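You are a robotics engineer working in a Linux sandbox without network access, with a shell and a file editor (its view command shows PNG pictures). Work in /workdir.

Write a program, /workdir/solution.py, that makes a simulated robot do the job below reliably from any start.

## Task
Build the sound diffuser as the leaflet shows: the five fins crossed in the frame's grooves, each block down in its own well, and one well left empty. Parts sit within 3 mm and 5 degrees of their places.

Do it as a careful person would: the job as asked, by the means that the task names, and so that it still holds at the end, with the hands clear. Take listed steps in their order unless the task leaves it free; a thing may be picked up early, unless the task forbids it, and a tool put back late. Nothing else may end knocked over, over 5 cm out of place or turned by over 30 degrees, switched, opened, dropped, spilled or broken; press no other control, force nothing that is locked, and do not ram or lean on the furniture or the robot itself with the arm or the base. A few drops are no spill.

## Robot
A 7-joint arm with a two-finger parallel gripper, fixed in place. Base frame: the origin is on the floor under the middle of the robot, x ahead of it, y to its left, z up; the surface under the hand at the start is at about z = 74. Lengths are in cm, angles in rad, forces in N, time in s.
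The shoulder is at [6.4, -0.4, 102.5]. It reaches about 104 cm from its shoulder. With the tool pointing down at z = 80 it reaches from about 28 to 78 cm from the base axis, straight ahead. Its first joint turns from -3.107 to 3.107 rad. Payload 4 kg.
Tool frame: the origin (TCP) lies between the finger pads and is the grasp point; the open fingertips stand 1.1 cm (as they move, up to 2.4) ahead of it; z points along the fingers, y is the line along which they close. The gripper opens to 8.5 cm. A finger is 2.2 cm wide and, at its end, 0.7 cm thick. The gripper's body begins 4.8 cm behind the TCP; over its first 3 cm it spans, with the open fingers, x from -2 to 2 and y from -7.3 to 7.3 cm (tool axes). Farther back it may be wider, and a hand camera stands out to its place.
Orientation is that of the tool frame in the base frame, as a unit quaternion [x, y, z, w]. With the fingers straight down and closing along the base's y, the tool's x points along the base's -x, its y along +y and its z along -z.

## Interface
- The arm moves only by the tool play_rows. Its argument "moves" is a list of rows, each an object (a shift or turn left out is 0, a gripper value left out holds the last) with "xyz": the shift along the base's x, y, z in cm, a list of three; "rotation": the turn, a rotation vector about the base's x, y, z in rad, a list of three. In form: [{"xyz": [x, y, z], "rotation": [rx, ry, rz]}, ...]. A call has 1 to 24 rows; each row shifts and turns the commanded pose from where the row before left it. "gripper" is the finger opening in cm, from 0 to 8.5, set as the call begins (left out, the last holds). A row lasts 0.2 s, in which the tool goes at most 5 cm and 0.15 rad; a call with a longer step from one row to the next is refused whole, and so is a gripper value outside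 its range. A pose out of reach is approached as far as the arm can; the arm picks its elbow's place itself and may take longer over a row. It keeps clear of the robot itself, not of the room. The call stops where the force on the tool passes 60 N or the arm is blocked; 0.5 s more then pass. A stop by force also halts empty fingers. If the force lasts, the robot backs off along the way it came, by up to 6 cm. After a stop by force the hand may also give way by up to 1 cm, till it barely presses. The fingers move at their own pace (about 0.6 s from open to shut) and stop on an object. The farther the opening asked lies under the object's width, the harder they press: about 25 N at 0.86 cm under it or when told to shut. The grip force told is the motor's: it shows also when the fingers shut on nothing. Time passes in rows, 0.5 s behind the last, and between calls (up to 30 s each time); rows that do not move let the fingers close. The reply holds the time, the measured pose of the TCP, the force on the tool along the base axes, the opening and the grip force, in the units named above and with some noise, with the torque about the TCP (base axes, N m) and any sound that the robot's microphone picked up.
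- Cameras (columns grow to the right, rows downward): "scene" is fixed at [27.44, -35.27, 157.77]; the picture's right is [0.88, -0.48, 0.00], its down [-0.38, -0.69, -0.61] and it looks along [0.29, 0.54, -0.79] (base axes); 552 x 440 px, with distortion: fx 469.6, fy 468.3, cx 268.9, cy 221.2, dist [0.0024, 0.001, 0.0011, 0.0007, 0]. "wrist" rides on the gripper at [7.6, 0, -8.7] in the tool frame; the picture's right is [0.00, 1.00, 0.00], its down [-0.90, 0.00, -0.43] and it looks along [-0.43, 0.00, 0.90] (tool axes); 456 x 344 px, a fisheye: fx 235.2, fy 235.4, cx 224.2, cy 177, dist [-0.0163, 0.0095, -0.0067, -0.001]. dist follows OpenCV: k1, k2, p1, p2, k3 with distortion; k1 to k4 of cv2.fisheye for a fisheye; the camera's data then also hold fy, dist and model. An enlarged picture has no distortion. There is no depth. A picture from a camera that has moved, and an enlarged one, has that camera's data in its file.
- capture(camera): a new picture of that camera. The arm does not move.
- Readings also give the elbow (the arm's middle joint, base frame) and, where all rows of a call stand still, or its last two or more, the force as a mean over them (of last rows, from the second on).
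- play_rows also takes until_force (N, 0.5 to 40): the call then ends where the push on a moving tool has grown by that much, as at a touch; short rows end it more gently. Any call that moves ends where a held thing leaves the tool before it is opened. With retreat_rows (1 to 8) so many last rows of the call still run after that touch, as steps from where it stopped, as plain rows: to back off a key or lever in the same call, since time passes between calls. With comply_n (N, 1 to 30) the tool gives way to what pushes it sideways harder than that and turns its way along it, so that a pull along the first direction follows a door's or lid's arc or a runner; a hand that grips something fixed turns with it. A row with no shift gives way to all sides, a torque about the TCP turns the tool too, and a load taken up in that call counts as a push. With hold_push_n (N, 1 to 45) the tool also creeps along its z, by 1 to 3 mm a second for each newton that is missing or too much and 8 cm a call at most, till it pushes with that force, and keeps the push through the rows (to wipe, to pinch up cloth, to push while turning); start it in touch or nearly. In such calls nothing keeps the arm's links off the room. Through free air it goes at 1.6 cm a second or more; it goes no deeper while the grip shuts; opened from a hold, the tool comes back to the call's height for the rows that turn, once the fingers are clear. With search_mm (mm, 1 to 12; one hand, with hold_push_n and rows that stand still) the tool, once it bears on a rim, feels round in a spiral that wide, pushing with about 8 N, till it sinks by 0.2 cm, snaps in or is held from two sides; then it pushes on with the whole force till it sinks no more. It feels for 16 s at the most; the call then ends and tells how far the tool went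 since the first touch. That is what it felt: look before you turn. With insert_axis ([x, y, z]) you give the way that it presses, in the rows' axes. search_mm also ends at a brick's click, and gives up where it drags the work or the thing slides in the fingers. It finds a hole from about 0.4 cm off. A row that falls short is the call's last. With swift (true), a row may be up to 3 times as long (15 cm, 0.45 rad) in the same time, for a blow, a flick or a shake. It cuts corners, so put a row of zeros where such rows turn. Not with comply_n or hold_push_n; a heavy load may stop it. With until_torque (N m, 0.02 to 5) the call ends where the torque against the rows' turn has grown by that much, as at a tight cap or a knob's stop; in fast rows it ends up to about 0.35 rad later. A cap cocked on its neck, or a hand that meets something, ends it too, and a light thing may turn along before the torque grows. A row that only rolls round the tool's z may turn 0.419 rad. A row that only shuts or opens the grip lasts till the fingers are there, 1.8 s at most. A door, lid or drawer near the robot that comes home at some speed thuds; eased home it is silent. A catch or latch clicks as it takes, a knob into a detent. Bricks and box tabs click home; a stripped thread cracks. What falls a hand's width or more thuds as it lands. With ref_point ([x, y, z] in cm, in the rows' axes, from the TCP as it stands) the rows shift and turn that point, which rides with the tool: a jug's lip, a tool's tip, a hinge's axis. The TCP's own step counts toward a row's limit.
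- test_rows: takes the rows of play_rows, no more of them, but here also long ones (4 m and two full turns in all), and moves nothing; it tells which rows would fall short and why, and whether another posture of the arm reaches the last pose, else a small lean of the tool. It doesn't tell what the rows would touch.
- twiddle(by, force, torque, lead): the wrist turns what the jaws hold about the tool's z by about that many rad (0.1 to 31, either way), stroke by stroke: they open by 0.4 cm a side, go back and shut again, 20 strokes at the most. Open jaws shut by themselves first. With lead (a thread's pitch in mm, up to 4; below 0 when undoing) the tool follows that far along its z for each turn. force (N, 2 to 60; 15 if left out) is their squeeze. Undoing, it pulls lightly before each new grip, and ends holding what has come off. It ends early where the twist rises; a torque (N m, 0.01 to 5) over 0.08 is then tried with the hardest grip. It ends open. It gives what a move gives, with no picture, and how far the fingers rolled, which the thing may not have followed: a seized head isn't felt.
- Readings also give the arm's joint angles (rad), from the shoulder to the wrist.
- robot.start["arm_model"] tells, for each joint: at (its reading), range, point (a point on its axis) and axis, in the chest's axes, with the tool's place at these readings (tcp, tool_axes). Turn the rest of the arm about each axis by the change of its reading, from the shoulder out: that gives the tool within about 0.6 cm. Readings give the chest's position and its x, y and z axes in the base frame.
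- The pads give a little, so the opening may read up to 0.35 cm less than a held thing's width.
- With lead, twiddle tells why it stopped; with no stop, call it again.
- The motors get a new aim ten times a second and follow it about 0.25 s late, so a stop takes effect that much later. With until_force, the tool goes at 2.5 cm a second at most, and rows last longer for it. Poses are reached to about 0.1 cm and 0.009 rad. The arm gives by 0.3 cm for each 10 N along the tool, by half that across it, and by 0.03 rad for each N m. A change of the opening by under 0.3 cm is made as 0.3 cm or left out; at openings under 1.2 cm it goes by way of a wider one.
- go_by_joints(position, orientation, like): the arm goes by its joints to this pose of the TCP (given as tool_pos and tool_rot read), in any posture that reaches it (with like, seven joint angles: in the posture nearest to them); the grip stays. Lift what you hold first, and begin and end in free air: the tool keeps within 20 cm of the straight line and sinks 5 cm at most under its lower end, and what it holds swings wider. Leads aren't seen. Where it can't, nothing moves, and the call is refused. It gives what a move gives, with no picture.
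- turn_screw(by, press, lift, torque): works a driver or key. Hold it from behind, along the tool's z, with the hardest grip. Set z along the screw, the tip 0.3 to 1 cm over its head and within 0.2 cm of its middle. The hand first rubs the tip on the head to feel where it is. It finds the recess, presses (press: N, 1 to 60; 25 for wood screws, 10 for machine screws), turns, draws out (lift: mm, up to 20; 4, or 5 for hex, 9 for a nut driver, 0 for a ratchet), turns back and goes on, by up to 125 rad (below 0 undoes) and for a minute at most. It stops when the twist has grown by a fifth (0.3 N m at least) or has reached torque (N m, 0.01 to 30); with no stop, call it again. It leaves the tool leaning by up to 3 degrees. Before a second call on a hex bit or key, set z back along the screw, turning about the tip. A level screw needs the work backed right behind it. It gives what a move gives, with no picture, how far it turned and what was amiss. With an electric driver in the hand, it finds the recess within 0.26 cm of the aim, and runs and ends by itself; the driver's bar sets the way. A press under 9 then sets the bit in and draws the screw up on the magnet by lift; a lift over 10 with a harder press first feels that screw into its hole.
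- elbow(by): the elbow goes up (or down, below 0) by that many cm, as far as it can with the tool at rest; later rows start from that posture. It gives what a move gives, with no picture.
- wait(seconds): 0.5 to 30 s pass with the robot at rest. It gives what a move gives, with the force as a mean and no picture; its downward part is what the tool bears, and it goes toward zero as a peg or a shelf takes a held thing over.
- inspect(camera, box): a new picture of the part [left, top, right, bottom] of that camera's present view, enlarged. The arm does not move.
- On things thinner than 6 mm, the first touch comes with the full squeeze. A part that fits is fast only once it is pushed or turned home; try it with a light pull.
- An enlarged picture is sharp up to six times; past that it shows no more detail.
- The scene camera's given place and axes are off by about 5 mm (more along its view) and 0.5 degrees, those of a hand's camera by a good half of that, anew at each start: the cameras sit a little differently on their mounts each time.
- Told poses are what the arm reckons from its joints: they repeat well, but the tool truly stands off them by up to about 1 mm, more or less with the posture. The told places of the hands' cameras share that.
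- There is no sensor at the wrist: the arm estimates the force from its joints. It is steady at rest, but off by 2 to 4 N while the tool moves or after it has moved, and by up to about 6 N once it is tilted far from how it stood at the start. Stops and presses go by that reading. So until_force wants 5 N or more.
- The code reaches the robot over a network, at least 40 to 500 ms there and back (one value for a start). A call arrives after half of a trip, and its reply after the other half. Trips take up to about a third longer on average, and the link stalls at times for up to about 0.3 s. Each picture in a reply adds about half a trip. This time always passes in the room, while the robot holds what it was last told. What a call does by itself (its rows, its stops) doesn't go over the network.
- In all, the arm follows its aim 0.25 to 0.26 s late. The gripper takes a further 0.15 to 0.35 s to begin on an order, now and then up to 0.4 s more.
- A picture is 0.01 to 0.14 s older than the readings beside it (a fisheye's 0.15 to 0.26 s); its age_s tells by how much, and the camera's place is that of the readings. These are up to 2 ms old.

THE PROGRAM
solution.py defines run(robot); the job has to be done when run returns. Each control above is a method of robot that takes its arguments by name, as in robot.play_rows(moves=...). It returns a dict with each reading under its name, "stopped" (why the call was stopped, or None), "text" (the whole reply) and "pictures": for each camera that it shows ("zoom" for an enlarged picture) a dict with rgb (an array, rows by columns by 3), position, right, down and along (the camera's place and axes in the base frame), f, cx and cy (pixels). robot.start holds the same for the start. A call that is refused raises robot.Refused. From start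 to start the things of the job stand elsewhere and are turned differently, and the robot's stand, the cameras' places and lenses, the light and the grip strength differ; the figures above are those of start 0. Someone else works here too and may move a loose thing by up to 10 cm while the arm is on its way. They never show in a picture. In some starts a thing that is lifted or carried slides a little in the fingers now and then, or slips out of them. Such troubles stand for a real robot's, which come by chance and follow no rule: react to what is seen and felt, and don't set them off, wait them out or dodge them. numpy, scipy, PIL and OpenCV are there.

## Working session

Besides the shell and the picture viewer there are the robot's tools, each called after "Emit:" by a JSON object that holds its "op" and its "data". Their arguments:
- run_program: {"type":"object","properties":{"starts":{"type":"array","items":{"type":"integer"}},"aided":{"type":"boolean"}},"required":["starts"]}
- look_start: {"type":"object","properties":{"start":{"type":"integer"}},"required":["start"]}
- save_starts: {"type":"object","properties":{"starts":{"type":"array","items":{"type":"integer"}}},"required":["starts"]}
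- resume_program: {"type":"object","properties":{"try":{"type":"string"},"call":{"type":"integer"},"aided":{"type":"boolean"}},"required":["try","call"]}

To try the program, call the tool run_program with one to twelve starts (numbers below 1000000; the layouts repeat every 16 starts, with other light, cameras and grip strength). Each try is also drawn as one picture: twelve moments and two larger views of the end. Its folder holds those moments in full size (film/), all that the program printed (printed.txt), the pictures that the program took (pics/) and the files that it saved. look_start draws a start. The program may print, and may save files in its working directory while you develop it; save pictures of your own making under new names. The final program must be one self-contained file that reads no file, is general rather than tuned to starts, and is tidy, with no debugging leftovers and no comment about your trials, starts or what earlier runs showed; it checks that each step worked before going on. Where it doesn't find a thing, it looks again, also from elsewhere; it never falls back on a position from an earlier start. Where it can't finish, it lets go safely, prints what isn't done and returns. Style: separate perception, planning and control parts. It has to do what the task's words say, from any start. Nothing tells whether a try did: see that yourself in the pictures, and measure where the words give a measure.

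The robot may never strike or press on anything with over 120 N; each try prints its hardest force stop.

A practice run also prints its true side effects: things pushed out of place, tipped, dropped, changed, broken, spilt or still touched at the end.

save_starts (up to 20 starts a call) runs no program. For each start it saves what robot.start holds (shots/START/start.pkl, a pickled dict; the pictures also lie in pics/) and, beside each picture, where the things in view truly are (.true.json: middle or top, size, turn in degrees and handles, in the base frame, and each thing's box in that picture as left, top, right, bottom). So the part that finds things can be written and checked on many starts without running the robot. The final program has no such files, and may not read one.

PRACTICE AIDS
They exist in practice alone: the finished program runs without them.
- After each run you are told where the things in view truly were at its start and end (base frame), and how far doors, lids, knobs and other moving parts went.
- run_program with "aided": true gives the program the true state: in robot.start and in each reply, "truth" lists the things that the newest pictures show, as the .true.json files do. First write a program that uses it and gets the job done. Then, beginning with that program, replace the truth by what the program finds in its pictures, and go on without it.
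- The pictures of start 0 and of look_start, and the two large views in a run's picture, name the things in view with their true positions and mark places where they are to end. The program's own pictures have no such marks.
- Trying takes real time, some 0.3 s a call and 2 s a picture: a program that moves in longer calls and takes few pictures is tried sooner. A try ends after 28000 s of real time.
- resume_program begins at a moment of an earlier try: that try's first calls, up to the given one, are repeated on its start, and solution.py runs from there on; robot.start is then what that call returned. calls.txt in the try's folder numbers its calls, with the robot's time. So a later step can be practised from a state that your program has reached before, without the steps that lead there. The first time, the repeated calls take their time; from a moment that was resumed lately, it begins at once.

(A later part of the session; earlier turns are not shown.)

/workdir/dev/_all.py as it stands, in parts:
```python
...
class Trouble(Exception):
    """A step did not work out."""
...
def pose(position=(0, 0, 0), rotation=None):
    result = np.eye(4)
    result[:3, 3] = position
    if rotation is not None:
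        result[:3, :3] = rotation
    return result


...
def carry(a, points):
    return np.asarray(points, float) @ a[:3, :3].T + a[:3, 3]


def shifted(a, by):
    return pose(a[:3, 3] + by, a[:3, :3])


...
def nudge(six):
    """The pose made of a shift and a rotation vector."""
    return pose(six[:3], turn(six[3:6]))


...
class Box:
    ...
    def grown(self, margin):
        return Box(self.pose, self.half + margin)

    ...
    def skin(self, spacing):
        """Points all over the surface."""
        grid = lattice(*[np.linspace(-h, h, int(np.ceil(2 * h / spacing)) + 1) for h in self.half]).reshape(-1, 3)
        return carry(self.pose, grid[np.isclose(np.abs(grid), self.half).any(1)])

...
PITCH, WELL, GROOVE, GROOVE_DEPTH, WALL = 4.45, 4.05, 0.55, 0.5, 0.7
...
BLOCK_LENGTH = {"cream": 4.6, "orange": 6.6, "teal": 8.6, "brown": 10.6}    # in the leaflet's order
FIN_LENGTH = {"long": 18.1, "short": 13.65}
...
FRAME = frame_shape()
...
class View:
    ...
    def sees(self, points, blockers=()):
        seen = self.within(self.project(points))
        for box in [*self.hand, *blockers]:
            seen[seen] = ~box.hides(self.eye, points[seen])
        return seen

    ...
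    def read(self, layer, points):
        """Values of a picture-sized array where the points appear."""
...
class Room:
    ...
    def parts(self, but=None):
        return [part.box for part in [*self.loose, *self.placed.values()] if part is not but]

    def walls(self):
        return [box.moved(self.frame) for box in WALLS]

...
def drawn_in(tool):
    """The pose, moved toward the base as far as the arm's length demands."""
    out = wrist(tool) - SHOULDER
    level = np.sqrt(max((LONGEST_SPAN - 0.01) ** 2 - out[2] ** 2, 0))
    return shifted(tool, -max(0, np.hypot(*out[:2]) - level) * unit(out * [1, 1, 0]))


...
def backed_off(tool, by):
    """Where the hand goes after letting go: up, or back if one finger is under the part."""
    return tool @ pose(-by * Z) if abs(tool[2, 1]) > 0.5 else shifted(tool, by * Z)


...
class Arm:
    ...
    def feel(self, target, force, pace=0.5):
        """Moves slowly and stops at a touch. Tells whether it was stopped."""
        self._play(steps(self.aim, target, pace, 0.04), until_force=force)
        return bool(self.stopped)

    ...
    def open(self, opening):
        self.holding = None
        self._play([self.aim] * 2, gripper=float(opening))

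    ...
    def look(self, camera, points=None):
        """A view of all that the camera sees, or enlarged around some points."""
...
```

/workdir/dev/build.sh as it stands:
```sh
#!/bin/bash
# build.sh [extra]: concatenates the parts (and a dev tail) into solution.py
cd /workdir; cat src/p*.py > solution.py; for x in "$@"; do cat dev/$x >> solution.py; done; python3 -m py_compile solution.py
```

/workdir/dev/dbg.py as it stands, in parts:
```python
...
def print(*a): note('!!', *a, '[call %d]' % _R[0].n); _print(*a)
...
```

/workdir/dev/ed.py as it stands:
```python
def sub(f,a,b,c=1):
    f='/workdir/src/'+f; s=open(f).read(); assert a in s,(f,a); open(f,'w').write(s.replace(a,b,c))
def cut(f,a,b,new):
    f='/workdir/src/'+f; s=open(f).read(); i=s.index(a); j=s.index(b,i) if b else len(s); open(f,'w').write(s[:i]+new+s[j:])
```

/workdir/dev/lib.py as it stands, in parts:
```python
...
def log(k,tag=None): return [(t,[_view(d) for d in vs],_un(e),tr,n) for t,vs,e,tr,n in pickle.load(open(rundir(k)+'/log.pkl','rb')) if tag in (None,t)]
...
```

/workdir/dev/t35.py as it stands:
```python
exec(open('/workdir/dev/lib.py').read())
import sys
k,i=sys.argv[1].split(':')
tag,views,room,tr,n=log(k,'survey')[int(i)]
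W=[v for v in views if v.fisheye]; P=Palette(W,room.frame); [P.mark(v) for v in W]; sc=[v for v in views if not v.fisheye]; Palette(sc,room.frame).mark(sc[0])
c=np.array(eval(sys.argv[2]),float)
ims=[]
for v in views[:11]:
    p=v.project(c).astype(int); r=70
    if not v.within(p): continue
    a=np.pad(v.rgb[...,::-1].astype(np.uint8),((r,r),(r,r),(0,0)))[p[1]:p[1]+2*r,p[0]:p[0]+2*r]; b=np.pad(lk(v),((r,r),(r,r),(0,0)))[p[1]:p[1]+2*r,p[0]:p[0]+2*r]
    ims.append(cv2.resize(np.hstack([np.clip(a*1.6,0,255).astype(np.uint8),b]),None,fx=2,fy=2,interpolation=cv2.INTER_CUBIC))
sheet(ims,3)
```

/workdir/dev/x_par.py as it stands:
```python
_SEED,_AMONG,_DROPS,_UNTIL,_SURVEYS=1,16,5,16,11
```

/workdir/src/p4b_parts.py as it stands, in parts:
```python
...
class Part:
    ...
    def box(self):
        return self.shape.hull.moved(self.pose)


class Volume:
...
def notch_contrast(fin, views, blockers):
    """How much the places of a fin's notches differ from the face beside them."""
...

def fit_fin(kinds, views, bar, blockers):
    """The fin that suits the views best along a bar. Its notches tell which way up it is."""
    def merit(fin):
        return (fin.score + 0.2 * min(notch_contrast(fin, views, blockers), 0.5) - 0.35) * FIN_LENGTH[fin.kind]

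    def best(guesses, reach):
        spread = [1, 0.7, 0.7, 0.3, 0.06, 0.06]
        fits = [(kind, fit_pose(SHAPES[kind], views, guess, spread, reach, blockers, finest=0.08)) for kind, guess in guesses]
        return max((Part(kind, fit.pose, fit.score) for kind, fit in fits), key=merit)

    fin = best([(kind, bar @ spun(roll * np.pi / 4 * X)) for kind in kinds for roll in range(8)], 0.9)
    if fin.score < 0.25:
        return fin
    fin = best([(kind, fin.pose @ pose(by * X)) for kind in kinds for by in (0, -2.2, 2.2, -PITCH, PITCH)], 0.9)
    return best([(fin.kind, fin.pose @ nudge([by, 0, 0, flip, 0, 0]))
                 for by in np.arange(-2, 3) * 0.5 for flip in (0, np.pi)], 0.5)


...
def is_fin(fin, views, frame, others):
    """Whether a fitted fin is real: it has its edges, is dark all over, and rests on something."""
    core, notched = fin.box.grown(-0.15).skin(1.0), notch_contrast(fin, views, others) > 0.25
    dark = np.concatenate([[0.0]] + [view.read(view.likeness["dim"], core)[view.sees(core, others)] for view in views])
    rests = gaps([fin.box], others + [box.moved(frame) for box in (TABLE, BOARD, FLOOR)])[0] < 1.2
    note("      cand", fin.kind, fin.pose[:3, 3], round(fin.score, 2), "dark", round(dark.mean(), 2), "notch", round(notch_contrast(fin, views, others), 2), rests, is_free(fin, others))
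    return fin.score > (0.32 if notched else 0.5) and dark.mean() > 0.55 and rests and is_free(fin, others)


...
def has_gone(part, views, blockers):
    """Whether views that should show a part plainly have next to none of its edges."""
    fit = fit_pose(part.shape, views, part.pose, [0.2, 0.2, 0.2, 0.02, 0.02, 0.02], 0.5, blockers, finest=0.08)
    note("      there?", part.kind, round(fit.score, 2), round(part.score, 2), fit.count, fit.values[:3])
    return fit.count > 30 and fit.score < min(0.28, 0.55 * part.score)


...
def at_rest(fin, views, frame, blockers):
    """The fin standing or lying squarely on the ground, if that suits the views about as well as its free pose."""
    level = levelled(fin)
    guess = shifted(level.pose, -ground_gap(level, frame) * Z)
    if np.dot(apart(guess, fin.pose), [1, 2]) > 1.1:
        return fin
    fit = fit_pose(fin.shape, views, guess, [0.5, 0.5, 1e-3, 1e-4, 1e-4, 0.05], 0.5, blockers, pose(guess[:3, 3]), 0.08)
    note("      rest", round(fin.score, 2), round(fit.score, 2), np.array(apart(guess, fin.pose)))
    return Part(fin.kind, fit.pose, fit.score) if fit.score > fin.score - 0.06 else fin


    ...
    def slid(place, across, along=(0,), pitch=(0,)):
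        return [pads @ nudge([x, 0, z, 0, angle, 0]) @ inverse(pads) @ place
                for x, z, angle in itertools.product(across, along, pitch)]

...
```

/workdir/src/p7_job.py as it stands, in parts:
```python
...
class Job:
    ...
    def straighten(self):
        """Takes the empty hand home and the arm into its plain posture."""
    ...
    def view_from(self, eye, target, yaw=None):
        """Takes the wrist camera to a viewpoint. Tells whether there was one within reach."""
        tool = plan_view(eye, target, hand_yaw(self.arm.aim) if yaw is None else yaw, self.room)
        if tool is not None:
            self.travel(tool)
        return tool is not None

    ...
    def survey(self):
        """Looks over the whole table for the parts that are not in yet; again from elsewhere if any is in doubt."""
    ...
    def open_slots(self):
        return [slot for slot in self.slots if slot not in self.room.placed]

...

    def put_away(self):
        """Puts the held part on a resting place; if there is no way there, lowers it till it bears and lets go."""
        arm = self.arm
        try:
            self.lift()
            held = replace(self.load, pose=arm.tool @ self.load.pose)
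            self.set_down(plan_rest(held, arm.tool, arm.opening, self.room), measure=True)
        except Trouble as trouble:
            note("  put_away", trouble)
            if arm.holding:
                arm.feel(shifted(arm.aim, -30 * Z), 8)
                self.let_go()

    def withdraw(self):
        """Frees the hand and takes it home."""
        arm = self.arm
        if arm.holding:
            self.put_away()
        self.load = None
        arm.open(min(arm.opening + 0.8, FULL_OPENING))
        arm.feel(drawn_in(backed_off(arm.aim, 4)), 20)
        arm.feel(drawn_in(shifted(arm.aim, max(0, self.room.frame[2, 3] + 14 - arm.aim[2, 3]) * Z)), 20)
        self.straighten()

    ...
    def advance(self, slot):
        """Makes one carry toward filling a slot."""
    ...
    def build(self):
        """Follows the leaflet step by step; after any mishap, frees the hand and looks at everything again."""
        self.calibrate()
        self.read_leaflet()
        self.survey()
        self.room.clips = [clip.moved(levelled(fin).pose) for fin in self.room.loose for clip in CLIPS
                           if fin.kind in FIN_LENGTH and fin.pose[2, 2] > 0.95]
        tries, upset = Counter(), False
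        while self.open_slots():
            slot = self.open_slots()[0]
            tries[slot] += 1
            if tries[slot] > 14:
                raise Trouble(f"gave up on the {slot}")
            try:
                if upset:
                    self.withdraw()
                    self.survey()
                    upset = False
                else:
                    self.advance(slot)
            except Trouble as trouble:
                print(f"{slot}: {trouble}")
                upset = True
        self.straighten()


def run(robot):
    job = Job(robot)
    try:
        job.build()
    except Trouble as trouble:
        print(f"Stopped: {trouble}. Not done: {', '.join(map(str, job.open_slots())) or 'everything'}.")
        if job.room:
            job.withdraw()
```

```bash
cd /workdir; sleep 400; cat /tmp/r1.txt | tail -n +22; tail -n +26 /tmp/r2.txt; grep "^    long\|^    short\|^survey" runs/016_start1/notes.txt | sed -n 12,20p
```

```text
013_start34:1 21 5/5   78s
013_start34:2 11 2/2   13s
013_start34:3 21 2/2   22s
013_start34:4 11 1/1   8s
013_start34:5 21 1/1   15s
013_start34:6 11 1/1   8s
013_start42:0 11 5/5   38s
014_start12:0 11 5/5   46s
014_start25:0 11 5/5  s e[ 0.18 -0.44 -0.16] t0/0 s0.54 | s e[ 0.08 -0.38 -0.16] t0/0 s0.58 | l e[ 0.03 -0.32 -0.16] t0/0 s0.54 | s e[ 0.13 -0.39 -0.16] t0/0 s0.58 40s
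014_start25:1 21 5/5  s e[ 0.09 -0.35 -0.16] t0/0 s0.60 | s e[ 0.18 -0.4  -0.16] t0/0 s0.56 | s e[ 0.14 -0.36 -0.16] t0/0 s0.60 72s
014_start25:2 11 2/2  s e[ 0.17 -0.42 -0.16] t0/0 s0.56 | s e[-4.88 -0.4  -0.16] t0/0 s0.58 12s
014_start25:3 21 2/2  s e[ 0.17 -0.39 -0.16] t0/0 s0.56 | s e[ 0.13 -0.36 -0.16] t0/0 s0.59 22s
014_start34:0 11 5/5   51s
016_start15:3 11 1/1   7s
016_start3:0 11 5/5   39s
016_start3:1 11 4/4   26s
016_start3:2 11 3/3  s e[ 0.09 -0.01  0.19] t101/90 s0.53 17s
016_start3:3 11 1/1  s e[-0.26 -0.18 -0.04] t90/90 s0.59 7s
016_start3:4 11 1/1  s e[-0.25 -0.17 -0.04] t90/90 s0.59 7s
016_start3:5 11 1/1  s e[-0.25 -0.18 -0.04] t90/90 s0.59 8s
016_start3:6 11 1/1  s e[-0.29 -0.22 -0.04] t90/90 s0.56 7s
016_start7:0 11 5/5   43s
016_start7:1 11 5/5  l e[0.03 0.1  0.13] t9/9 s0.52 145s
016_start7:2 11 4/4   37s
017_start0:0 11 5/5   43s
017_start0:1 11 1/1   7s
017_start11:0 11 5/5   39s
017_start11:1 11 3/3  s e[-0.01 -0.04  0.05] t66/62 s0.42 | s e[ 0.03 -0.08 -0.12] t0/3 s0.38 20s
    short [ 59.84 -10.09  76.14] 0 0.57
survey 11 15 clutter 46 spots 92
    short [ 69.9  -10.09  76.14] 0 0.59
    long [56.25  0.64 76.14] 0 0.61
    short [ 64.86 -10.1   76.14] 0 0.57
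    short [ 59.89 -10.1   76.14] 0 0.56
```

```bash
cd /workdir; sed -i 's/^def fit_fin(kinds, views, bar, blockers):/&/' src/p4b_parts.py; python3 dev/t39.py -v 016_start1:2 015_start15:2 015_start1:1 2>&1 | cut -c1-150; python3 - <<'E'
exec(open('/workdir/dev/lib.py').read())
for k,i in (('016_start1',2),('015_start15',2),('015_start1',1),('013_start25',0)):
    tag,views,room,tr,n=log(k,'survey')[i]; print(k,room.frame[:3,3],[(t['name'],t['centre'],t['yaw'],t['tilt']) for t in tr if 'fin' in t['name']])
E
```

```text
      cand long [ 64.846 -12.305  76.41 ] 0.48 dark 0.81 notch 0.92 True True
      rest 0.48 0.46 [0.275 0.043]
      cand short [ 69.901 -10.092  76.288] 0.59 dark 0.95 notch 0.84 True True
      rest 0.59 0.57 [0.153 0.021]
      cand short [54.077  1.012 76.223] 0.59 dark 0.97 notch 1.04 True True
      rest 0.59 0.58 [0.087 0.028]
      cand short [ 59.89  -10.104  76.248] 0.56 dark 0.9 notch 0.84 True True
      rest 0.56 0.56 [0.112 0.008]
016_start1:2 11 4/4  l e[  8.81 -12.9   -0.06] t180/0 s0.46 | s e[-5.62 11.02 -0.06] t180/0 s0.58 37s
      cand long [ 54.707 -37.643  75.321] 0.5 dark 0.87 notch 0.3 True True
      rest 0.5 0.46 [0.337 0.174]
      cand short [ 69.877 -40.082  76.228] 0.54 dark 0.85 notch 0.91 True True
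      rest 0.54 0.53 [0.144 0.006]
      cand short [ 59.815 -40.133  76.261] 0.5 dark 0.82 notch 1.0 True True
      rest 0.5 0.5 [0.177 0.006]
      cand short [27.124 36.064 86.34 ] 0.22 dark 0.76 notch 0.0 False True
      cand short [ 56.879 -18.488  80.03 ] 0.24 dark 0.73 notch 0.01 True True
      cand short [ 59.123 -13.319  75.102] 0.32 dark 0.42 notch 0.01 True False
      cand short [ 64.811 -40.128  76.302] 0.52 dark 0.76 notch 0.97 True True
      rest 0.52 0.5 [0.218 0.036]
015_start15:2 11 4/4  l e[ 0.19 -0.06 -0.82] t90/115 s0.46 38s
      cand long [58.748  4.421 78.485] 0.5 dark 0.83 notch 0.44 True True
      rest 0.5 0.5 [0.089 0.031]
      cand short [59.011 -1.396 75.248] 0.27 dark 0.68 notch 0.16 True True
      cand short [ 69.859 -10.154  76.264] 0.58 dark 0.94 notch 0.92 True True
      rest 0.58 0.57 [0.167 0.027]
      cand long [ 49.808 -10.109  76.208] 0.52 dark 0.91 notch 0.75 True True
      rest 0.52 0.5 [0.112 0.045]
      cand short [ 64.82  -10.135  76.309] 0.57 dark 0.95 notch 0.85 True True
      rest 0.57 0.55 [0.213 0.034]
      cand long [59.943 -7.966 76.307] 0.42 dark 0.85 notch 0.62 True True
      rest 0.42 0.4 [0.21  0.084]
      cand short [28.928 63.143 85.064] 0.44 dark 0.68 notch 0.0 False True
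      cand short [57.552  4.963 81.551] 0.2 dark 0.61 notch 0.11 False True
      cand short [60.048 59.662 77.588] 0.25 dark 0.39 notch 0.06 True True
      cand short [57.517  5.59  84.062] 0.23 dark 0.48 notch -0.04 False True
      cand short [ 60.571 -10.027  83.386] 0.24 dark 0.42 notch 0.05 True True
      cand short [54.603 -9.105 86.766] 0.15 dark 0.26 notch 0.28 False True
      cand short [57.517  6.545 77.434] 0.31 dark 0.74 notch 0.0 True True
      cand short [58.732  2.202 78.536] 0.5 dark 0.83 notch 0.48 True True
      cand short [55.624 15.738 77.766] 0.3 dark 0.29 notch 0.07 True True
      cand short [59.351  6.825 77.475] 0.34 dark 0.86 notch 0.26 True True
      cand short [57.568  6.542 77.282] 0.3 dark 0.75 notch -0.0 True True
      cand short [56.071 13.185 76.688] 0.19 dark 0.22 notch 0.03 True True
      cand short [58.744  9.87  78.007] 0.22 dark 0.7 notch 0.02 True True
      cand short [57.009 12.789 77.292] 0.14 dark 0.36 notch 0.0 True True
      cand short [56.006 12.211 77.671] 0.23 dark 0.31 notch 0.02 True True
      cand short [57.087  5.935 76.587] 0.18 dark 0.43 notch 0.05 True True
015_start1:1 11 5/5  l e[10.26  2.1  -0.1 ] t180/0 s0.40 | s e[-0.97 12.2   2.34] t90/0 s0.50 128s
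016_start1 [60.7   13.998 78.236] [('long fin', [56.1, 0.6, 76.2], -10.0, 0), ('long fin', [58.4, 14.0, 77.0], 90.0, 0), ('short fin', [59.7, -10.0, 76.2], -90.0, 0), ('short fin', [64.7, -10.0, 76.2], -90.0, 0), ('short fin', [69.7, -10.0, 76.2], -90.0, 0)]
015_start15 [ 60.727 -15.989  78.184] [('long fin', [58.5, -15.9, 77.0], 90.0, 0), ('long fin', [54.5, -37.6, 75.8], -68.0, 115), ('short fin', [59.7, -40.0, 76.2], -90.0, 0), ('short fin', [64.7, -40.0, 76.2], -90.0, 0), ('short fin', [69.7, -40.0, 76.2], -90.0, 0)]
015_start1 [60.769 14.019 78.196] [('long fin', [49.7, -10.0, 76.2], -90.0, 0), ('long fin', [58.6, 4.5, 78.5], -90.0, 90), ('short fin', [59.7, -10.0, 76.2], -90.0, 0), ('short fin', [64.7, -10.0, 76.2], -90.0, 0), ('short fin', [69.7, -10.0, 76.2], -90.0, 0)]
013_start25 [ 60.724 -26.107  78.084] [('long fin', [49.7, -50.0, 76.2], -90.0, 0), ('long fin', [54.7, -50.0, 76.2], -90.0, 0), ('short fin', [59.7, -50.0, 76.2], -90.0, 0), ('short fin', [64.7, -50.0, 76.2], -90.0, 0), ('short fin', [69.7, -50.0, 76.2], -90.0, 0)]
```

```bash
cd /workdir; pkill -f t39.py; python3 - <<'E'
exec(open('/workdir/dev/ed.py').read())
f='p4b_parts.py'
sub(f,'''    fin = best([(kind, fin.pose @ pose(by * X)) for kind in kinds for by in (0, -2.2, 2.2, -PITCH, PITCH)], 0.9)
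    return best([(fin.kind, fin.pose @ nudge([by, 0, 0, flip, 0, 0]))
                 for by in np.arange(-2, 3) * 0.5 for flip in (0, np.pi)], 0.5)''','''    fin = best(slid(fin, kinds, (0, -2.2, 2.2, -PITCH, PITCH)), 0.9)
    return best(slid(fin, [fin.kind], np.arange(-2, 3) * 0.5), 0.5)''')
sub(f,'''    fin = best([(kind, bar @''','''    def slid(fin, kinds, shifts):
        return [(kind, fin.pose @ nudge([by, 0, 0, flip, 0, 0])) for kind in kinds for by in shifts for flip in (0, np.pi)]

    fin = best([(kind, bar @''')
sub(f,'fit.score > fin.score - 0.06 else fin','fit.score > fin.score - 0.035 else fin')
f='p7_job.py'
sub(f,'''    def put_away(self):''','''    def review(self):
        """Looks at the finished work from above, and opens again each well whose block is plainly not in it."""
        arm, room = self.arm, self.room
        self.view_from(carry(room.frame, [-3, 0, 30]), room.frame[:3, 3])
        points = carry(room.frame, FRAME.hull.grown(np.array([1, 1, 8])).skin(4.0))
        views = [arm.look("wrist", points), arm.look("scene", points)]
        gone = [slot for slot, part in room.placed.items()
                if slot.kind in BLOCK_LENGTH and has_gone(part, views, room.walls() + room.parts(part))]
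        for slot in gone:
            del room.placed[slot]
        if gone:
            raise Trouble("not all blocks are in their wells")

    def put_away(self):''')
cut(f,'''        tries, upset = Counter(), False''','',"""        tries, upset = Counter(), False
        while self.open_slots():
            slot = self.open_slots()[0]
            tries[slot] += 1
            if tries[slot] > 16:
                raise Trouble(f"gave up on the {slot}")
            try:
                if upset:
                    self.withdraw()
                    self.survey()
                    upset = False
                else:
                    self.advance(slot)
                if not self.open_slots():
                    self.review()
            except Trouble as trouble:
                print(f"{slot}: {trouble}")
                upset = True


def run(robot):
    job = Job(robot)
    try:
        job.build()
    except Trouble as trouble:
        print(f"Stopped: {trouble}. Not done: {', '.join(map(str, job.open_slots())) or 'everything'}.")
    try:
        job.withdraw()
    except Trouble as trouble:
        print(f"Could not take the hand home: {trouble}.")
""")
sub(f,'''        arm.feel(drawn_in(backed_off(arm.aim, 4)), 20)
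        arm.feel(drawn_in(shifted(arm.aim, max(0, self.room.frame[2, 3] + 14 - arm.aim[2, 3]) * Z)), 20)
        self.straighten()''','''        if self.room:
            arm.feel(drawn_in(backed_off(arm.aim, 4)), 20)
            arm.feel(drawn_in(shifted(arm.aim, max(0, self.room.frame[2, 3] + 14 - arm.aim[2, 3]) * Z)), 20)
            self.straighten()''')
E
sed -i 's/^_SEED.*/_SEED,_AMONG,_DROPS,_UNTIL,_SURVEYS=2,5,3,5,9/' dev/x_par.py; dev/build.sh dbg.py x_par.py x_drop.py; (python3 dev/t13.py > /tmp/t13.txt 2>&1 &); python3 dev/t39.py 016_start1:2 015_start15:2 015_start1:1 2>&1 | cut -c1-150; python3 dev/t33.py 017_start11:9 017_start11:3 016_start3:4; cat /tmp/t13.txt
```

```text
016_start1:2 11 4/4  l e[  8.81 -12.9   -0.06] t180/0 s0.46 | s e[-5.62 11.02 -0.06] t180/0 s0.59 37s
015_start15:2 11 4/4  l e[ 0.21 -0.04 -0.48] t100/115 s0.50 49s
015_start1:1 11 5/5  l e[15.15 -2.34 -0.1 ] t180/0 s0.48 | s e[-0.97 12.2   2.33] t90/0 s0.49 145s
017_start11:9 [('short', array([ 34.4, -29.1,  74.1]), 90)]
    short[ 34. -29.  74.] to [74. 28. 86.]  w2.6 c6.4 20s
    short[74. 28. 86.] IN  w0.4 c5.2 3s
017_start11:3 [('short', array([ 67.5, -15.9,  75. ]), 90)]
    short[ 68. -16.  75.] to [74. 28. 86.]  w2.6 c4.5 17s
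    short[74. 28. 86.] IN  w0.4 c5.2 2s
016_start3:4 [('short', array([ 34. , -34.1,  73.8]), 89)]
    short[ 34. -34.  74.] to [67. 15. 84.]  w2.6 c6.6 5s
    short[67. 15. 84.] IN  w0.4 c6.1 3s
0 [60.7 14. ] 13 l0@0.0 l-10@0.0 s0@0.0 s0@0.0 s0@0.0 c0 c0 c-7 o0 o0 o0 t0 t-7 t15 b15 b-30
1 [60.7 14. ] 11 l0@0.0 l-10@0.0 s0@0.0 s0@0.0 s0@0.0 c0 c0 c0 o0 o0 o0 t0 t7 t15 b15 b-30(2.1)
2 [ 65.7 -16. ] 21 l0@0.0 l0@0.0 s10@-0.0 s-10@4.1(2.4) s30@-4.1(5.6) c0 c-7 c-15 o0 o0 o0 t0 t15 t0 b7 b15
   lying cream [41.2, 14.6, 75.9] 98.0 90
3 [60.7 -1. ] 13 l0@0.0 l0@0.0 s0@0.0 s0@0.0 s0@0.0 c0 c-15 c-90P(3.6) c-30(2.6) o0 o0 o0 t0 t0 t0 b0 b7
4 [60.7 14. ] 13 l0@0.0 l-10@0.0 s0@0.0 s0@0.0 s0@0.0 c0 c0 c-7 o0 o0 o7 t0 t7 t15 b15 b-38
5 [60.7 14. ] 13 l0@0.0 l-10@0.0 s0@0.0 s0@0.0 s0@0.0 c0 c0 c0 o0 o0 o7 t0 t7 t15 b15 b-38
   lying cream [39.7, 40.4, 75.9] 84.0 90
6 [60.7 14. ] 15 l0@0.0 l-10@0.0 s0@0.0 s0@0.0 s0@0.0 c0 c7 c60P(2.4) c0 o0 o0 o0 t0 t7 t15 b15 b-30
7 [65.7 -6. ] 17 l0@0.0 l0@0.0 s0@0.0 s-10@0.0 s-20@-0.4(2.2) c0 c-7 c-7 o0 o0 o0 t0 t0 t0 b7 b15
   lying brown [89.3, 34.7, 75.9] -179.0 90
8 [65.7 -1. ] 13 l0@0.0 l0@0.0 s0@0.0 s0@0.0 s-10@0.0 c0 c0 c-7 o0 o0 o0 t0 t0 t7 b7 b-38(3.5)
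   lying brown [80.0, 13.1, 76.4] 147.0 95
9 [ 60.7 -26. ] 21 l0@0.0 l0@0.0 s10@-0.0 s-20@-0.4(2.1) s30@0.4(5.4) c-7 c-7 c-15 o0 o0 o0 t0 t15 t0 b0 b-38(3.0)
   lying brown [71.9, 53.8, 78.9] 83.0 47
10 [60.7 14. ] 12 l0@0.0 l-10@0.0 s0@0.0 s0@0.0 s0@0.0 c0 c0 c-7 o0 o0 o0 t0 t7 t15 b15 b-75P(2.7) b0
   lying orange [53.0, 43.0, 75.9] -97.0 90
11 [60.7  4. ] 13 l0@0.0 l0@0.0 s0@0.0 s0@0.0 s0@0.0 c0 c-15 c-15 o0 o0 o-38(2.1) t0 t0 t7 b7 b15
12 [65.7 -6. ] 15 l0@0.0 l0@0.0 s0@0.0 s-10@0.0 s-20@-0.4(2.2) c0 c0 c-7 o0 o0 o0 t0 t0 t0 b7 b15
13 [60.7 14. ] 11 l0@0.0 l-10@0.0 s0@0.0 s0@0.0 s0@0.0 c0 c0 c0 o0 o0 o7 t15 t0 t7 b15 b-30
14 [60.7 14. ] 12 l0@0.0 l-10@0.0 s0@0.0 s0@0.0 s0@0.0 c0 c0 c0 o0 o0 o0 t0 t7 t15 b15 b22P b0
15 [ 60.7 -16. ] 15 l0@0.0 l0@0.0 s0@0.0 s-10@0.0 s-20@-0.4 c-7 c-15 c-15 o0 o0 o0 t0 t0 t0 b0 b0
```

```bash
cd /workdir; python3 - <<'E'
exec(open('/workdir/dev/ed.py').read())
f='p4b_parts.py'
sub(f,'''def fit_fin(''','''def darkness(fin, views, blockers):
    """The share of a fin's room that the views show dark."""
    core = fin.box.grown(-0.15).skin(1.0)
    return np.concatenate([[0.0], *(view.read(view.likeness["dim"], core)[view.sees(core, blockers)] for view in views)]).mean()


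def fit_fin(''')
sub(f,'''        return (fin.score + 0.2 * min(notch_contrast(fin, views, blockers), 0.5) - 0.35) * FIN_LENGTH[fin.kind]''',
'''        looks = 0.2 * min(notch_contrast(fin, views, blockers), 0.5) + 0.35 * darkness(fin, views, blockers)
        return (fin.score + looks - 0.62) * FIN_LENGTH[fin.kind]''')
cut(f,'''    core, notched = fin.box''','''    rests = ''','''    notched = notch_contrast(fin, views, others) > 0.25
''')
sub(f,'round(dark.mean(), 2)','round(darkness(fin, views, others), 2)')
sub(f,'dark.mean() > 0.55','darkness(fin, views, others) > 0.55')
E
(python3 dev/t39.py 017_start11:0 017_start11:1 017_start11:2 017_start6:1 017_start6:2 017_start14:4 012_start26:4 > /tmp/r1.txt 2>&1 &) ; python3 dev/t39.py 016_start1:2 015_start15:2 015_start1:1 013_start25:0 015_start7:2 016_start3:2 2>&1 | cut -c1-150; sleep 100; cat /tmp/r1.txt
```

```text
016_start1:2 11 4/4   52s
015_start15:2 11 4/4  l e[ 0.21 -0.04 -0.48] t100/115 s0.51 52s
015_start1:1 11 5/5  l e[ 0.14 -0.05 -0.1 ] t90/90 s0.50 164s
013_start25:0 11 5/5  s e[ 0.18 -0.42 -0.22] t0/0 s0.55 | s e[ 0.08 -0.37 -0.22] t0/0 s0.59 | l e[ 0.03 -0.3  -0.22] t0/0 s0.55 | s e[ 0.06 -0.39 -0.2
015_start7:2 11 1/1  s e[ 0.14  0.04 -0.19] t109/117 s0.58 10s
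016_start3:2 11 3/3  s e[ 0.09 -0.01  0.19] t101/90 s0.53 24s
017_start11:0 11 5/5  s e[-0.15 -0.08  0.31] t10/0 s0.44 54s
017_start11:1 11 3/3  s e[-0.   -0.09  0.09] t65/62 s0.42 | s e[ 0.03 -0.08 -0.12] t0/3 s0.39 29s
017_start11:2 11 2/2  s e[-0.04 -0.05  0.01] t66/63 s0.40 19s
017_start6:1 11 5/5  l e[0.16 0.13 0.06] t90/90 s0.60 46s
017_start6:2 11 4/4  l e[-0.14  0.15  0.06] t90/90 s0.67 48s
017_start14:4 21 1/1  s e[ 0.13 -0.06  0.06] t90/90 s0.51 168s
```

```bash
cd /workdir; dev/build.sh dbg.py x_par.py x_drop.py
```

```text
(no output)
```

Emit:
{"op": "run_program", "data": {"starts": [6,11,14,3], "aided": true}}

```text
start 6: the program ran to its end; ended at 985 s after 376 calls; force stops 0; side effects: none; picture: runs/018_start6/film.png
truly, at the start (base frame, cm): long fin middle [49.7, -10.0, 76.2], turned -90.0 degrees; long fin middle [54.7, -10.0, 76.2], turned -90.0 degrees; short fin middle [59.7, -10.0, 76.2], turned -90.0 degrees; short fin middle [64.7, -10.0, 76.2], turned -90.0 degrees; short fin middle [69.7, -10.0, 76.2], turned -90.0 degrees; cream block middle [52.3, 56.6, 76.3], turned 159.0 degrees; cream block middle [39.7, 40.4, 75.9], turned 84.0 degrees; cream block middle [45.2, 27.1, 77.2], turned -62.0 degrees; orange block middle [56.3, 45.0, 78.2], turned -90.0 degrees; orange block middle [55.2, 37.1, 78.2], turned 85.0 degrees; orange block middle [57.8, 29.0, 78.2], turned 60.0 degrees; teal block middle [63.9, 45.0, 79.2], turned -90.0 degrees; teal block middle [63.9, 37.5, 79.2], turned -90.0 degrees; teal block middle [64.7, 31.0, 79.2], turned -37.0 degrees; brown block middle [73.2, 47.8, 80.2], turned 100.0 degrees; brown block middle [71.5, 37.5, 80.2], turned -90.0 degrees
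truly, at the end (base frame, cm): long fin middle [62.8, 14.1, 77.0], turned 90.0 degrees; long fin middle [58.4, 14.1, 77.0], turned -90.0 degrees; short fin middle [60.6, 14.1, 77.0], turned 0.0 degrees; short fin middle [60.6, 9.7, 77.0], turned 0.0 degrees; short fin middle [60.6, 18.5, 77.0], turned 0.0 degrees; cream block middle [52.3, 56.6, 76.3], turned 159.0 degrees; cream block middle [39.7, 40.4, 75.9], turned 84.0 degrees; cream block middle [45.2, 27.1, 77.2], turned -62.0 degrees; orange block middle [56.3, 45.0, 78.2], turned -90.0 degrees; orange block middle [55.2, 37.1, 78.2], turned 85.0 degrees; orange block middle [57.8, 29.0, 78.2], turned 60.0 degrees; teal block middle [63.9, 45.0, 79.2], turned -90.0 degrees; teal block middle [63.9, 37.5, 79.2], turned -90.0 degrees; teal block middle [64.7, 31.0, 79.2], turned -37.0 degrees; brown block middle [73.2, 47.8, 80.2], turned 100.0 degrees; brown block middle [71.5, 37.5, 80.2], turned -90.0 degrees
long fin (0,): DROPPED
long fin (1,): DROPPED
short fin (2,): DROPPED

start 11: the program ran to its end; ended at 1879 s after 572 calls; force stops 0; side effects: none; picture: runs/018_start11/film.png
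truly, at the start (base frame, cm): long fin middle [49.7, -20.0, 76.2], turned -90.0 degrees; long fin middle [54.7, -20.0, 76.2], turned -90.0 degrees; short fin middle [59.7, -20.0, 76.2], turned -90.0 degrees; short fin middle [64.7, -20.0, 76.2], turned -90.0 degrees; short fin middle [69.7, -20.0, 76.2], turned -90.0 degrees; cream block middle [42.5, 46.1, 76.3], turned 152.0 degrees; cream block middle [30.2, 25.9, 76.3], turned -3.0 degrees; cream block middle [35.3, 13.8, 76.3], turned 74.0 degrees; orange block middle [53.0, 43.0, 75.9], turned -97.0 degrees; orange block middle [52.2, 28.6, 78.2], turned -68.0 degrees; orange block middle [56.3, 20.0, 78.2], turned -90.0 degrees; teal block middle [63.6, 37.9, 79.2], turned 65.0 degrees; teal block middle [63.9, 27.5, 79.2], turned -90.0 degrees; teal block middle [63.9, 20.0, 79.2], turned -90.0 degrees; brown block middle [73.9, 35.1, 80.2], turned -143.0 degrees; brown block middle [73.9, 28.0, 80.2], turned -116.0 degrees
truly, at the end (base frame, cm): long fin middle [62.9, 4.1, 77.0], turned 90.0 degrees; long fin middle [58.5, 4.1, 77.0], turned -90.0 degrees; short fin middle [60.7, 4.1, 77.0], turned -180.0 degrees; short fin middle [60.7, -0.3, 77.0], turned 0.0 degrees; short fin middle [62.0, -9.6, 75.6], turned -17.0 degrees; cream block middle [42.5, 46.1, 76.3], turned 152.0 degrees; cream block middle [30.2, 25.9, 76.3], turned -3.0 degrees; cream block middle [35.3, 13.8, 76.3], turned 74.0 degrees; orange block middle [53.0, 43.0, 75.9], turned -97.0 degrees; orange block middle [52.2, 28.6, 78.2], turned -68.0 degrees; orange block middle [56.3, 20.0, 78.2], turned -90.0 degrees; teal block middle [63.6, 37.9, 79.2], turned 65.0 degrees; teal block middle [63.9, 27.5, 79.2], turned -90.0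 degrees; teal block middle [63.9, 20.0, 79.2], turned -90.0 degrees; brown block middle [73.9, 35.1, 80.2], turned -143.0 degrees; brown block middle [73.9, 28.0, 80.2], turned -116.0 degrees
long fin (1,): DROPPED
short fin (0,): DROPPED
short fin (2,): found no part for the short fin (2,)
short fin (2,): the fingers did not close on the part
short fin (2,): the fingers did not close on the part
short fin (2,): the fingers did not close on the part
short fin (2,): the fingers did not close on the part
short fin (2,): the fingers did not close on the part
short fin (2,): the fingers did not close on the part

start 14: the program ran to its end; ended at 778 s after 349 calls; force stops 0; side effects: none; picture: runs/018_start14/film.png
truly, at the start (base frame, cm): long fin middle [49.7, -10.0, 76.2], turned -90.0 degrees; long fin middle [54.7, -10.0, 76.2], turned -90.0 degrees; short fin middle [59.7, -10.0, 76.2], turned -90.0 degrees; short fin middle [64.7, -10.0, 76.2], turned -90.0 degrees; short fin middle [69.7, -10.0, 76.2], turned -90.0 degrees; cream block middle [38.4, 44.9, 76.3], turned -63.0 degrees; cream block middle [39.4, 36.2, 76.3], turned -32.0 degrees; cream block middle [49.0, 35.1, 77.2], turned -9.0 degrees; orange block middle [45.6, 52.7, 77.3], turned -81.0 degrees; orange block middle [56.3, 37.5, 78.2], turned -90.0 degrees; orange block middle [56.7, 28.2, 78.2], turned 73.0 degrees; teal block middle [63.9, 45.0, 79.2], turned -90.0 degrees; teal block middle [63.9, 37.5, 79.2], turned -90.0 degrees; teal block middle [63.9, 30.0, 79.2], turned -90.0 degrees; brown block middle [71.3, 47.9, 80.2], turned -45.0 degrees; brown block middle [73.5, 37.1, 80.2], turned -72.0 degrees
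truly, at the end (base frame, cm): long fin middle [62.8, 14.1, 77.0], turned 90.0 degrees; long fin middle [58.4, 14.1, 77.0], turned -90.0 degrees; short fin middle [60.6, 18.5, 77.0], turned 180.0 degrees; short fin middle [60.6, 9.7, 77.0], turned -180.0 degrees; short fin middle [60.6, 14.1, 77.0], turned 0.0 degrees; cream block middle [38.4, 44.9, 76.3], turned -63.0 degrees; cream block middle [39.4, 36.2, 76.3], turned -32.0 degrees; cream block middle [49.0, 35.1, 77.2], turned -9.0 degrees; orange block middle [45.6, 52.7, 77.3], turned -81.0 degrees; orange block middle [56.3, 37.5, 78.2], turned -90.0 degrees; orange block middle [56.7, 28.2, 78.2], turned 73.0 degrees; teal block middle [63.9, 45.0, 79.2], turned -90.0 degrees; teal block middle [63.9, 37.5, 79.2], turned -90.0 degrees; teal block middle [63.9, 30.0, 79.2], turned -90.0 degrees; brown block middle [71.3, 47.9, 80.2], turned -45.0 degrees; brown block middle [73.5, 37.1, 80.2], turned -72.0 degrees
long fin (0,): DROPPED
long fin (1,): DROPPED
short fin (0,): DROPPED

start 3: the program ran to its end; ended at 903 s after 353 calls; force stops 0; side effects: none; picture: runs/018_start3/film.png
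truly, at the start (base frame, cm): long fin middle [49.7, -25.0, 76.2], turned -90.0 degrees; long fin middle [54.7, -25.0, 76.2], turned -90.0 degrees; short fin middle [59.7, -25.0, 76.2], turned -90.0 degrees; short fin middle [64.7, -25.0, 76.2], turned -90.0 degrees; short fin middle [69.7, -25.0, 76.2], turned -90.0 degrees; cream block middle [35.7, 38.1, 76.3], turned 166.0 degrees; cream block middle [35.6, 15.4, 76.3], turned -79.0 degrees; cream block middle [41.2, 14.6, 75.9], turned 98.0 degrees; orange block middle [51.9, 40.1, 77.3], turned -160.0 degrees; orange block middle [56.3, 22.5, 78.2], turned -90.0 degrees; orange block middle [58.8, 15.1, 78.2], turned 118.0 degrees; teal block middle [63.9, 30.0, 79.2], turned -90.0 degrees; teal block middle [63.9, 22.5, 79.2], turned -90.0 degrees; teal block middle [66.5, 15.2, 79.2], turned -7.0 degrees; brown block middle [69.7, 31.2, 80.2], turned 102.0 degrees; brown block middle [69.6, 22.7, 80.2], turned -171.0 degrees
truly, at the end (base frame, cm): long fin middle [58.4, -1.1, 77.0], turned 90.0 degrees; long fin middle [62.8, -1.1, 77.0], turned 90.0 degrees; short fin middle [60.6, -5.4, 77.0], turned 0.0 degrees; short fin middle [60.6, -1.1, 77.0], turned -180.0 degrees; short fin middle [60.6, 3.3, 77.0], turned 0.0 degrees; cream block middle [35.7, 38.1, 76.3], turned 166.0 degrees; cream block middle [35.6, 15.4, 76.3], turned -79.0 degrees; cream block middle [41.2, 14.6, 75.9], turned 98.0 degrees; orange block middle [51.9, 40.1, 77.3], turned -160.0 degrees; orange block middle [56.3, 22.5, 78.2], turned -90.0 degrees; orange block middle [58.8, 15.1, 78.2], turned 119.0 degrees; teal block middle [63.9, 30.0, 79.2], turned -90.0 degrees; teal block middle [63.9, 22.5, 79.2], turned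 -90.0 degrees; teal block middle [66.5, 15.2, 79.2], turned -7.0 degrees; brown block middle [69.7, 31.2, 80.2], turned 102.0 degrees; brown block middle [69.6, 22.7, 80.2], turned -171.0 degrees
long fin (1,): DROPPED
short fin (1,): DROPPED
short fin (2,): DROPPED
```

```bash
cd /workdir; cat > dev/nt.sh <<'E'
#!/bin/bash
grep -v "miss\|there?\|    cream\|    teal\|    orange\|    brown\|frame \[\|unmoved\|stage\|settle\|sits\|cand\|held\|  rest\|stopped\|down [0-9]" /workdir/runs/$1/notes.txt | cut -c1-170
E
chmod +x dev/nt.sh; dev/nt.sh 018_start11 | head -90; python3 - <<'E'
exec(open('/workdir/dev/lib.py').read())
for tag,views,room,tr,n in log('018_start11','survey'):
    print([(t['centre'],t['yaw'],t['tilt']) for t in tr if 'short fin' in t['name'] and (t['tilt'] or abs(t['centre'][1]+20)>1)])
E
```

```text
scene [ 0.88 -0.89 -1.57] 0.82 184
leaflet [25.49  0.15  9.32] 0.64 [True, True]
survey 11 16 clutter 46 spots 92
    short [ 69.76 -20.15  76.08] 0 0.4
    long [ 49.68 -19.94  76.08] 0 0.43
    long [ 54.7  -20.08  76.08] 0 0.42
    short [ 64.73 -20.12  76.08] 0 0.46
    short [ 59.8  -20.1   76.08] 0 0.44
long fin (0,) long [ 54.7  -20.08  76.08] pitch 0 at [0.   0.   1.64] cost 0.4  
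long fin (1,) long [ 49.68 -19.94  76.08] pitch 0 at [0.   0.   2.04] cost 0.6  
    DROP at [-10.94 -23.98   1.87]
!! long fin (1,): DROPPED [call 90]
survey 11 15 clutter 47 spots 92
    long [ 49.69 -20.03  76.08] 0 0.43
    short [ 69.54 -20.09  76.49] 10 0.43
    short [ 64.72 -20.08  76.08] 0 0.45
    short [ 59.79 -20.08  76.08] 0 0.45
long fin (1,) long [ 49.69 -20.03  76.08] pitch 0 at [0.   0.   2.04] cost 0.6  
short fin (0,) short [ 69.54 -20.09  76.49] pitch 0 at [0.   0.   1.64] cost 0.2  
    DROP at [  3.19 -11.48   4.27]
!! short fin (0,): DROPPED [call 164]
survey 11 13 clutter 47 spots 92
    short [ 64.71 -20.13  76.08] 0 0.42
    short [ 59.79 -20.09  76.08] 0 0.43
survey 21 13 clutter 47 spots 92
    short [ 64.77 -20.13  76.08] 0 0.44
    short [ 59.78 -20.09  76.08] 0 0.43
short fin (0,) short [ 64.77 -20.13  76.08] pitch 0 at [0.   0.   1.64] cost 0.4  
short fin (1,) short [ 59.78 -20.09  76.08] pitch 0 at [0.   0.   1.64] cost 0.4  
!! short fin (2,): found no part for the short fin (2,) [call 293]
survey 11 11 clutter 46 spots 92
survey 21 12 clutter 48 spots 92
    short [60.03 -3.25 79.06] 59 0.33
short fin (2,) short [60.03 -3.25 79.06] pitch 0 at [0.   1.26 0.76] cost 3.0 PARK [ 34.58 -28.86  75.46]
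!! short fin (2,): the fingers did not close on the part [call 346]
survey 11 12 clutter 46 spots 92
    short [60.46 -3.3  78.81] 70 0.36
short fin (2,) short [60.46 -3.3  78.81] pitch 0 at [ 0.   -1.57  0.57] cost 3.0 PARK [ 34.58 -28.86  75.21]
!! short fin (2,): the fingers did not close on the part [call 377]
survey 11 11 clutter 47 spots 92
survey 21 12 clutter 48 spots 92
    short [61.14 -3.23 78.76] 120 0.34
short fin (2,) short [61.14 -3.23 78.76] pitch 0 at [ 0.   -1.62 -0.95] cost 6.1 PARK [ 34.58 -28.86  75.44]
!! short fin (2,): the fingers did not close on the part [call 430]
survey 11 11 clutter 46 spots 92
survey 21 12 clutter 48 spots 92
    short [61.13 -3.26 78.77] 120 0.34
short fin (2,) short [61.13 -3.26 78.77] pitch 0 at [ 0.    1.62 -0.95] cost 6.1 PARK [ 34.58 -28.86  75.43]
!! short fin (2,): the fingers did not close on the part [call 483]
survey 11 12 clutter 47 spots 92
    short [60.02 -3.29 79.09] 58 0.32
short fin (2,) short [60.02 -3.29 79.09] pitch 0 at [0.   1.24 0.77] cost 3.0 PARK [ 34.58 -28.86  75.49]
!! short fin (2,): the fingers did not close on the part [call 514]
survey 11 11 clutter 46 spots 92
survey 21 12 clutter 48 spots 92
    short [60.33 11.21 78.38] 90 0.37
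short fin (2,) short [60.33 11.21 78.38] pitch -15 at [ 4.03 -2.3   0.  ] cost 4.5 PARK [73.95 28.   85.58]
!! short fin (2,): the fingers did not close on the part [call 567]
calls 572 time 4076 cpu 2628
[]
[]
[([62.0, -9.6, 75.6], -17.0, 98)]
[([62.0, -9.6, 75.6], -17.0, 98)]
[([60.7, 4.0, 77.0], 180.0, 0), ([60.7, -0.4, 77.0], 0.0, 0), ([62.0, -9.6, 75.6], -17.0, 98)]
[([60.7, 4.0, 77.0], 180.0, 0), ([60.7, -0.4, 77.0], 0.0, 0), ([62.0, -9.6, 75.6], -17.0, 98)]
[([60.7, 4.0, 77.0], 180.0, 0), ([60.7, -0.4, 77.0], 0.0, 0), ([62.0, -9.6, 75.6], -17.0, 98)]
[([60.7, 4.0, 77.0], 180.0, 0), ([60.7, -0.4, 77.0], 0.0, 0), ([62.0, -9.6, 75.6], -17.0, 98)]
[([60.7, 4.0, 77.0], 180.0, 0), ([60.7, -0.4, 77.0], 0.0, 0), ([62.0, -9.6, 75.6], -17.0, 98)]
[([60.7, 4.0, 77.0], 180.0, 0), ([60.7, -0.4, 77.0], 0.0, 0), ([62.0, -9.6, 75.6], -17.0, 98)]
[([60.7, 4.0, 77.0], 180.0, 0), ([60.7, -0.4, 77.0], 0.0, 0), ([62.0, -9.6, 75.6], -17.0, 98)]
[([60.7, 4.0, 77.0], 180.0, 0), ([60.7, -0.4, 77.0], 0.0, 0), ([62.0, -9.6, 75.6], -17.0, 98)]
[([60.7, 4.0, 77.0], 180.0, 0), ([60.7, -0.4, 77.0], 0.0, 0), ([62.0, -9.6, 75.6], -17.0, 98)]
[([60.7, 4.0, 77.0], 180.0, 0), ([60.7, -0.4, 77.0], 0.0, 0), ([62.0, -9.6, 75.6], -17.0, 98)]
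```

View /workdir/runs/018_start11/film.png

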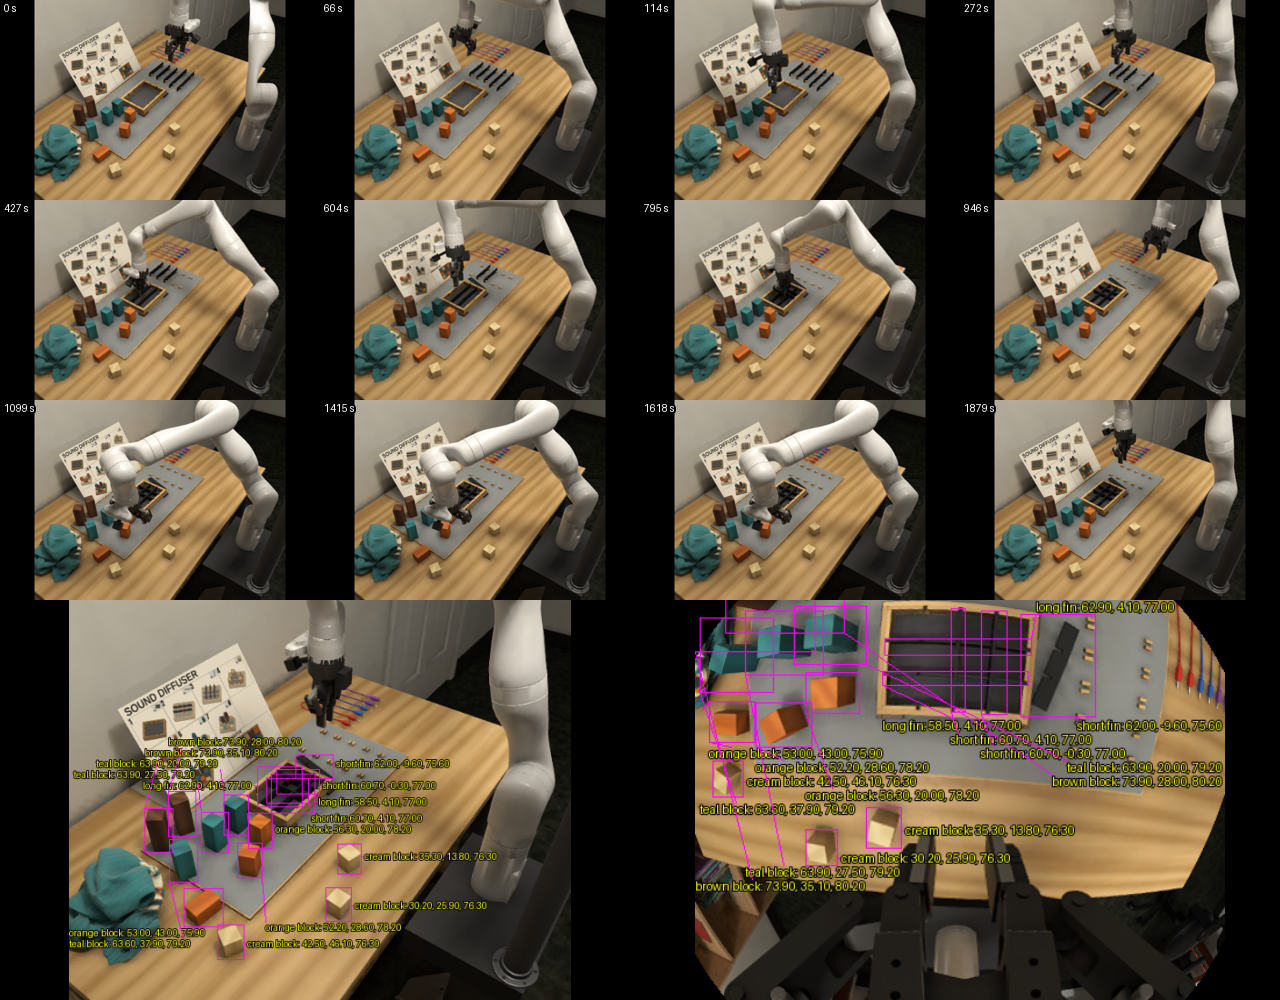

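```bash
cd /workdir; grep -A24 "DROPPED .call 164" runs/018_start11/notes.txt | cut -c1-140; python3 dev/t35.py 018_start11:2 "(62,-9.6,75.6)"
```

```text
!! short fin (0,): DROPPED [call 164]
    sits short fin (0,) [ 0.11 -0.12  0.19] [12.91 -1.56 -4.12] 0.15 653 11
      cand short [62.07 -9.7  75.5 ] 0.44 dark 0.85 notch 0.13 True True
      cand short [60.62  3.41 81.27] 0.19 dark 0.76 notch 0.03 True True
      cand short [ 64.77 -20.11  76.22] 0.43 dark 0.75 notch 0.73 True True
      rest 0.43 0.42 [0.14 0.1 ]
      cand short [ 59.77 -20.11  76.11] 0.44 dark 0.73 notch 0.64 True True
      rest 0.44 0.43 [0.03 0.03]
      cand short [56.76  1.89 80.57] 0.23 dark 0.8 notch 0.09 True True
      cand short [61.23  4.08 80.03] 0.2 dark 0.81 notch -0.03 True True
      cand short [58.68  6.14 75.48] 0.3 dark 0.95 notch -0.01 True False
      cand short [63.31  2.37 75.49] 0.3 dark 0.88 notch 0.0 True False
      cand short [ 60.33 -14.96  81.09] 0.22 dark 0.52 notch 0.0 False True
      cand short [55.78  3.24 84.85] 0.22 dark 0.58 notch 0.0 False True
      cand short [53.4   1.99 77.13] 0.39 dark 0.24 notch 0.0 True False
      cand short [56.77  3.54 76.35] 0.3 dark 0.44 notch 0.03 True True
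      cand short [60.54  2.39 77.33] 0.18 dark 0.67 notch 0.01 True True
      cand short [58.44  1.79 76.81] 0.35 dark 0.93 notch 0.0 True False
      cand short [54.38  3.52 78.05] 0.19 dark 0.55 notch 0.0 True False
      cand short [53.49  6.04 79.42] 0.32 dark 0.05 notch 0.23 True True
      cand short [53.41  2.02 77.15] 0.39 dark 0.21 notch 0.0 True False
      cand short [53.69  2.04 78.14] 0.23 dark 0.25 notch 0.38 True False
      cand short [59.91 -4.67 78.7 ] 0.33 dark 0.27 notch 0.15 True True
      cand short [54.34  2.33 77.8 ] 0.23 dark 0.42 notch 0.1 True True
survey 11 13 clutter 47 spots 92
```

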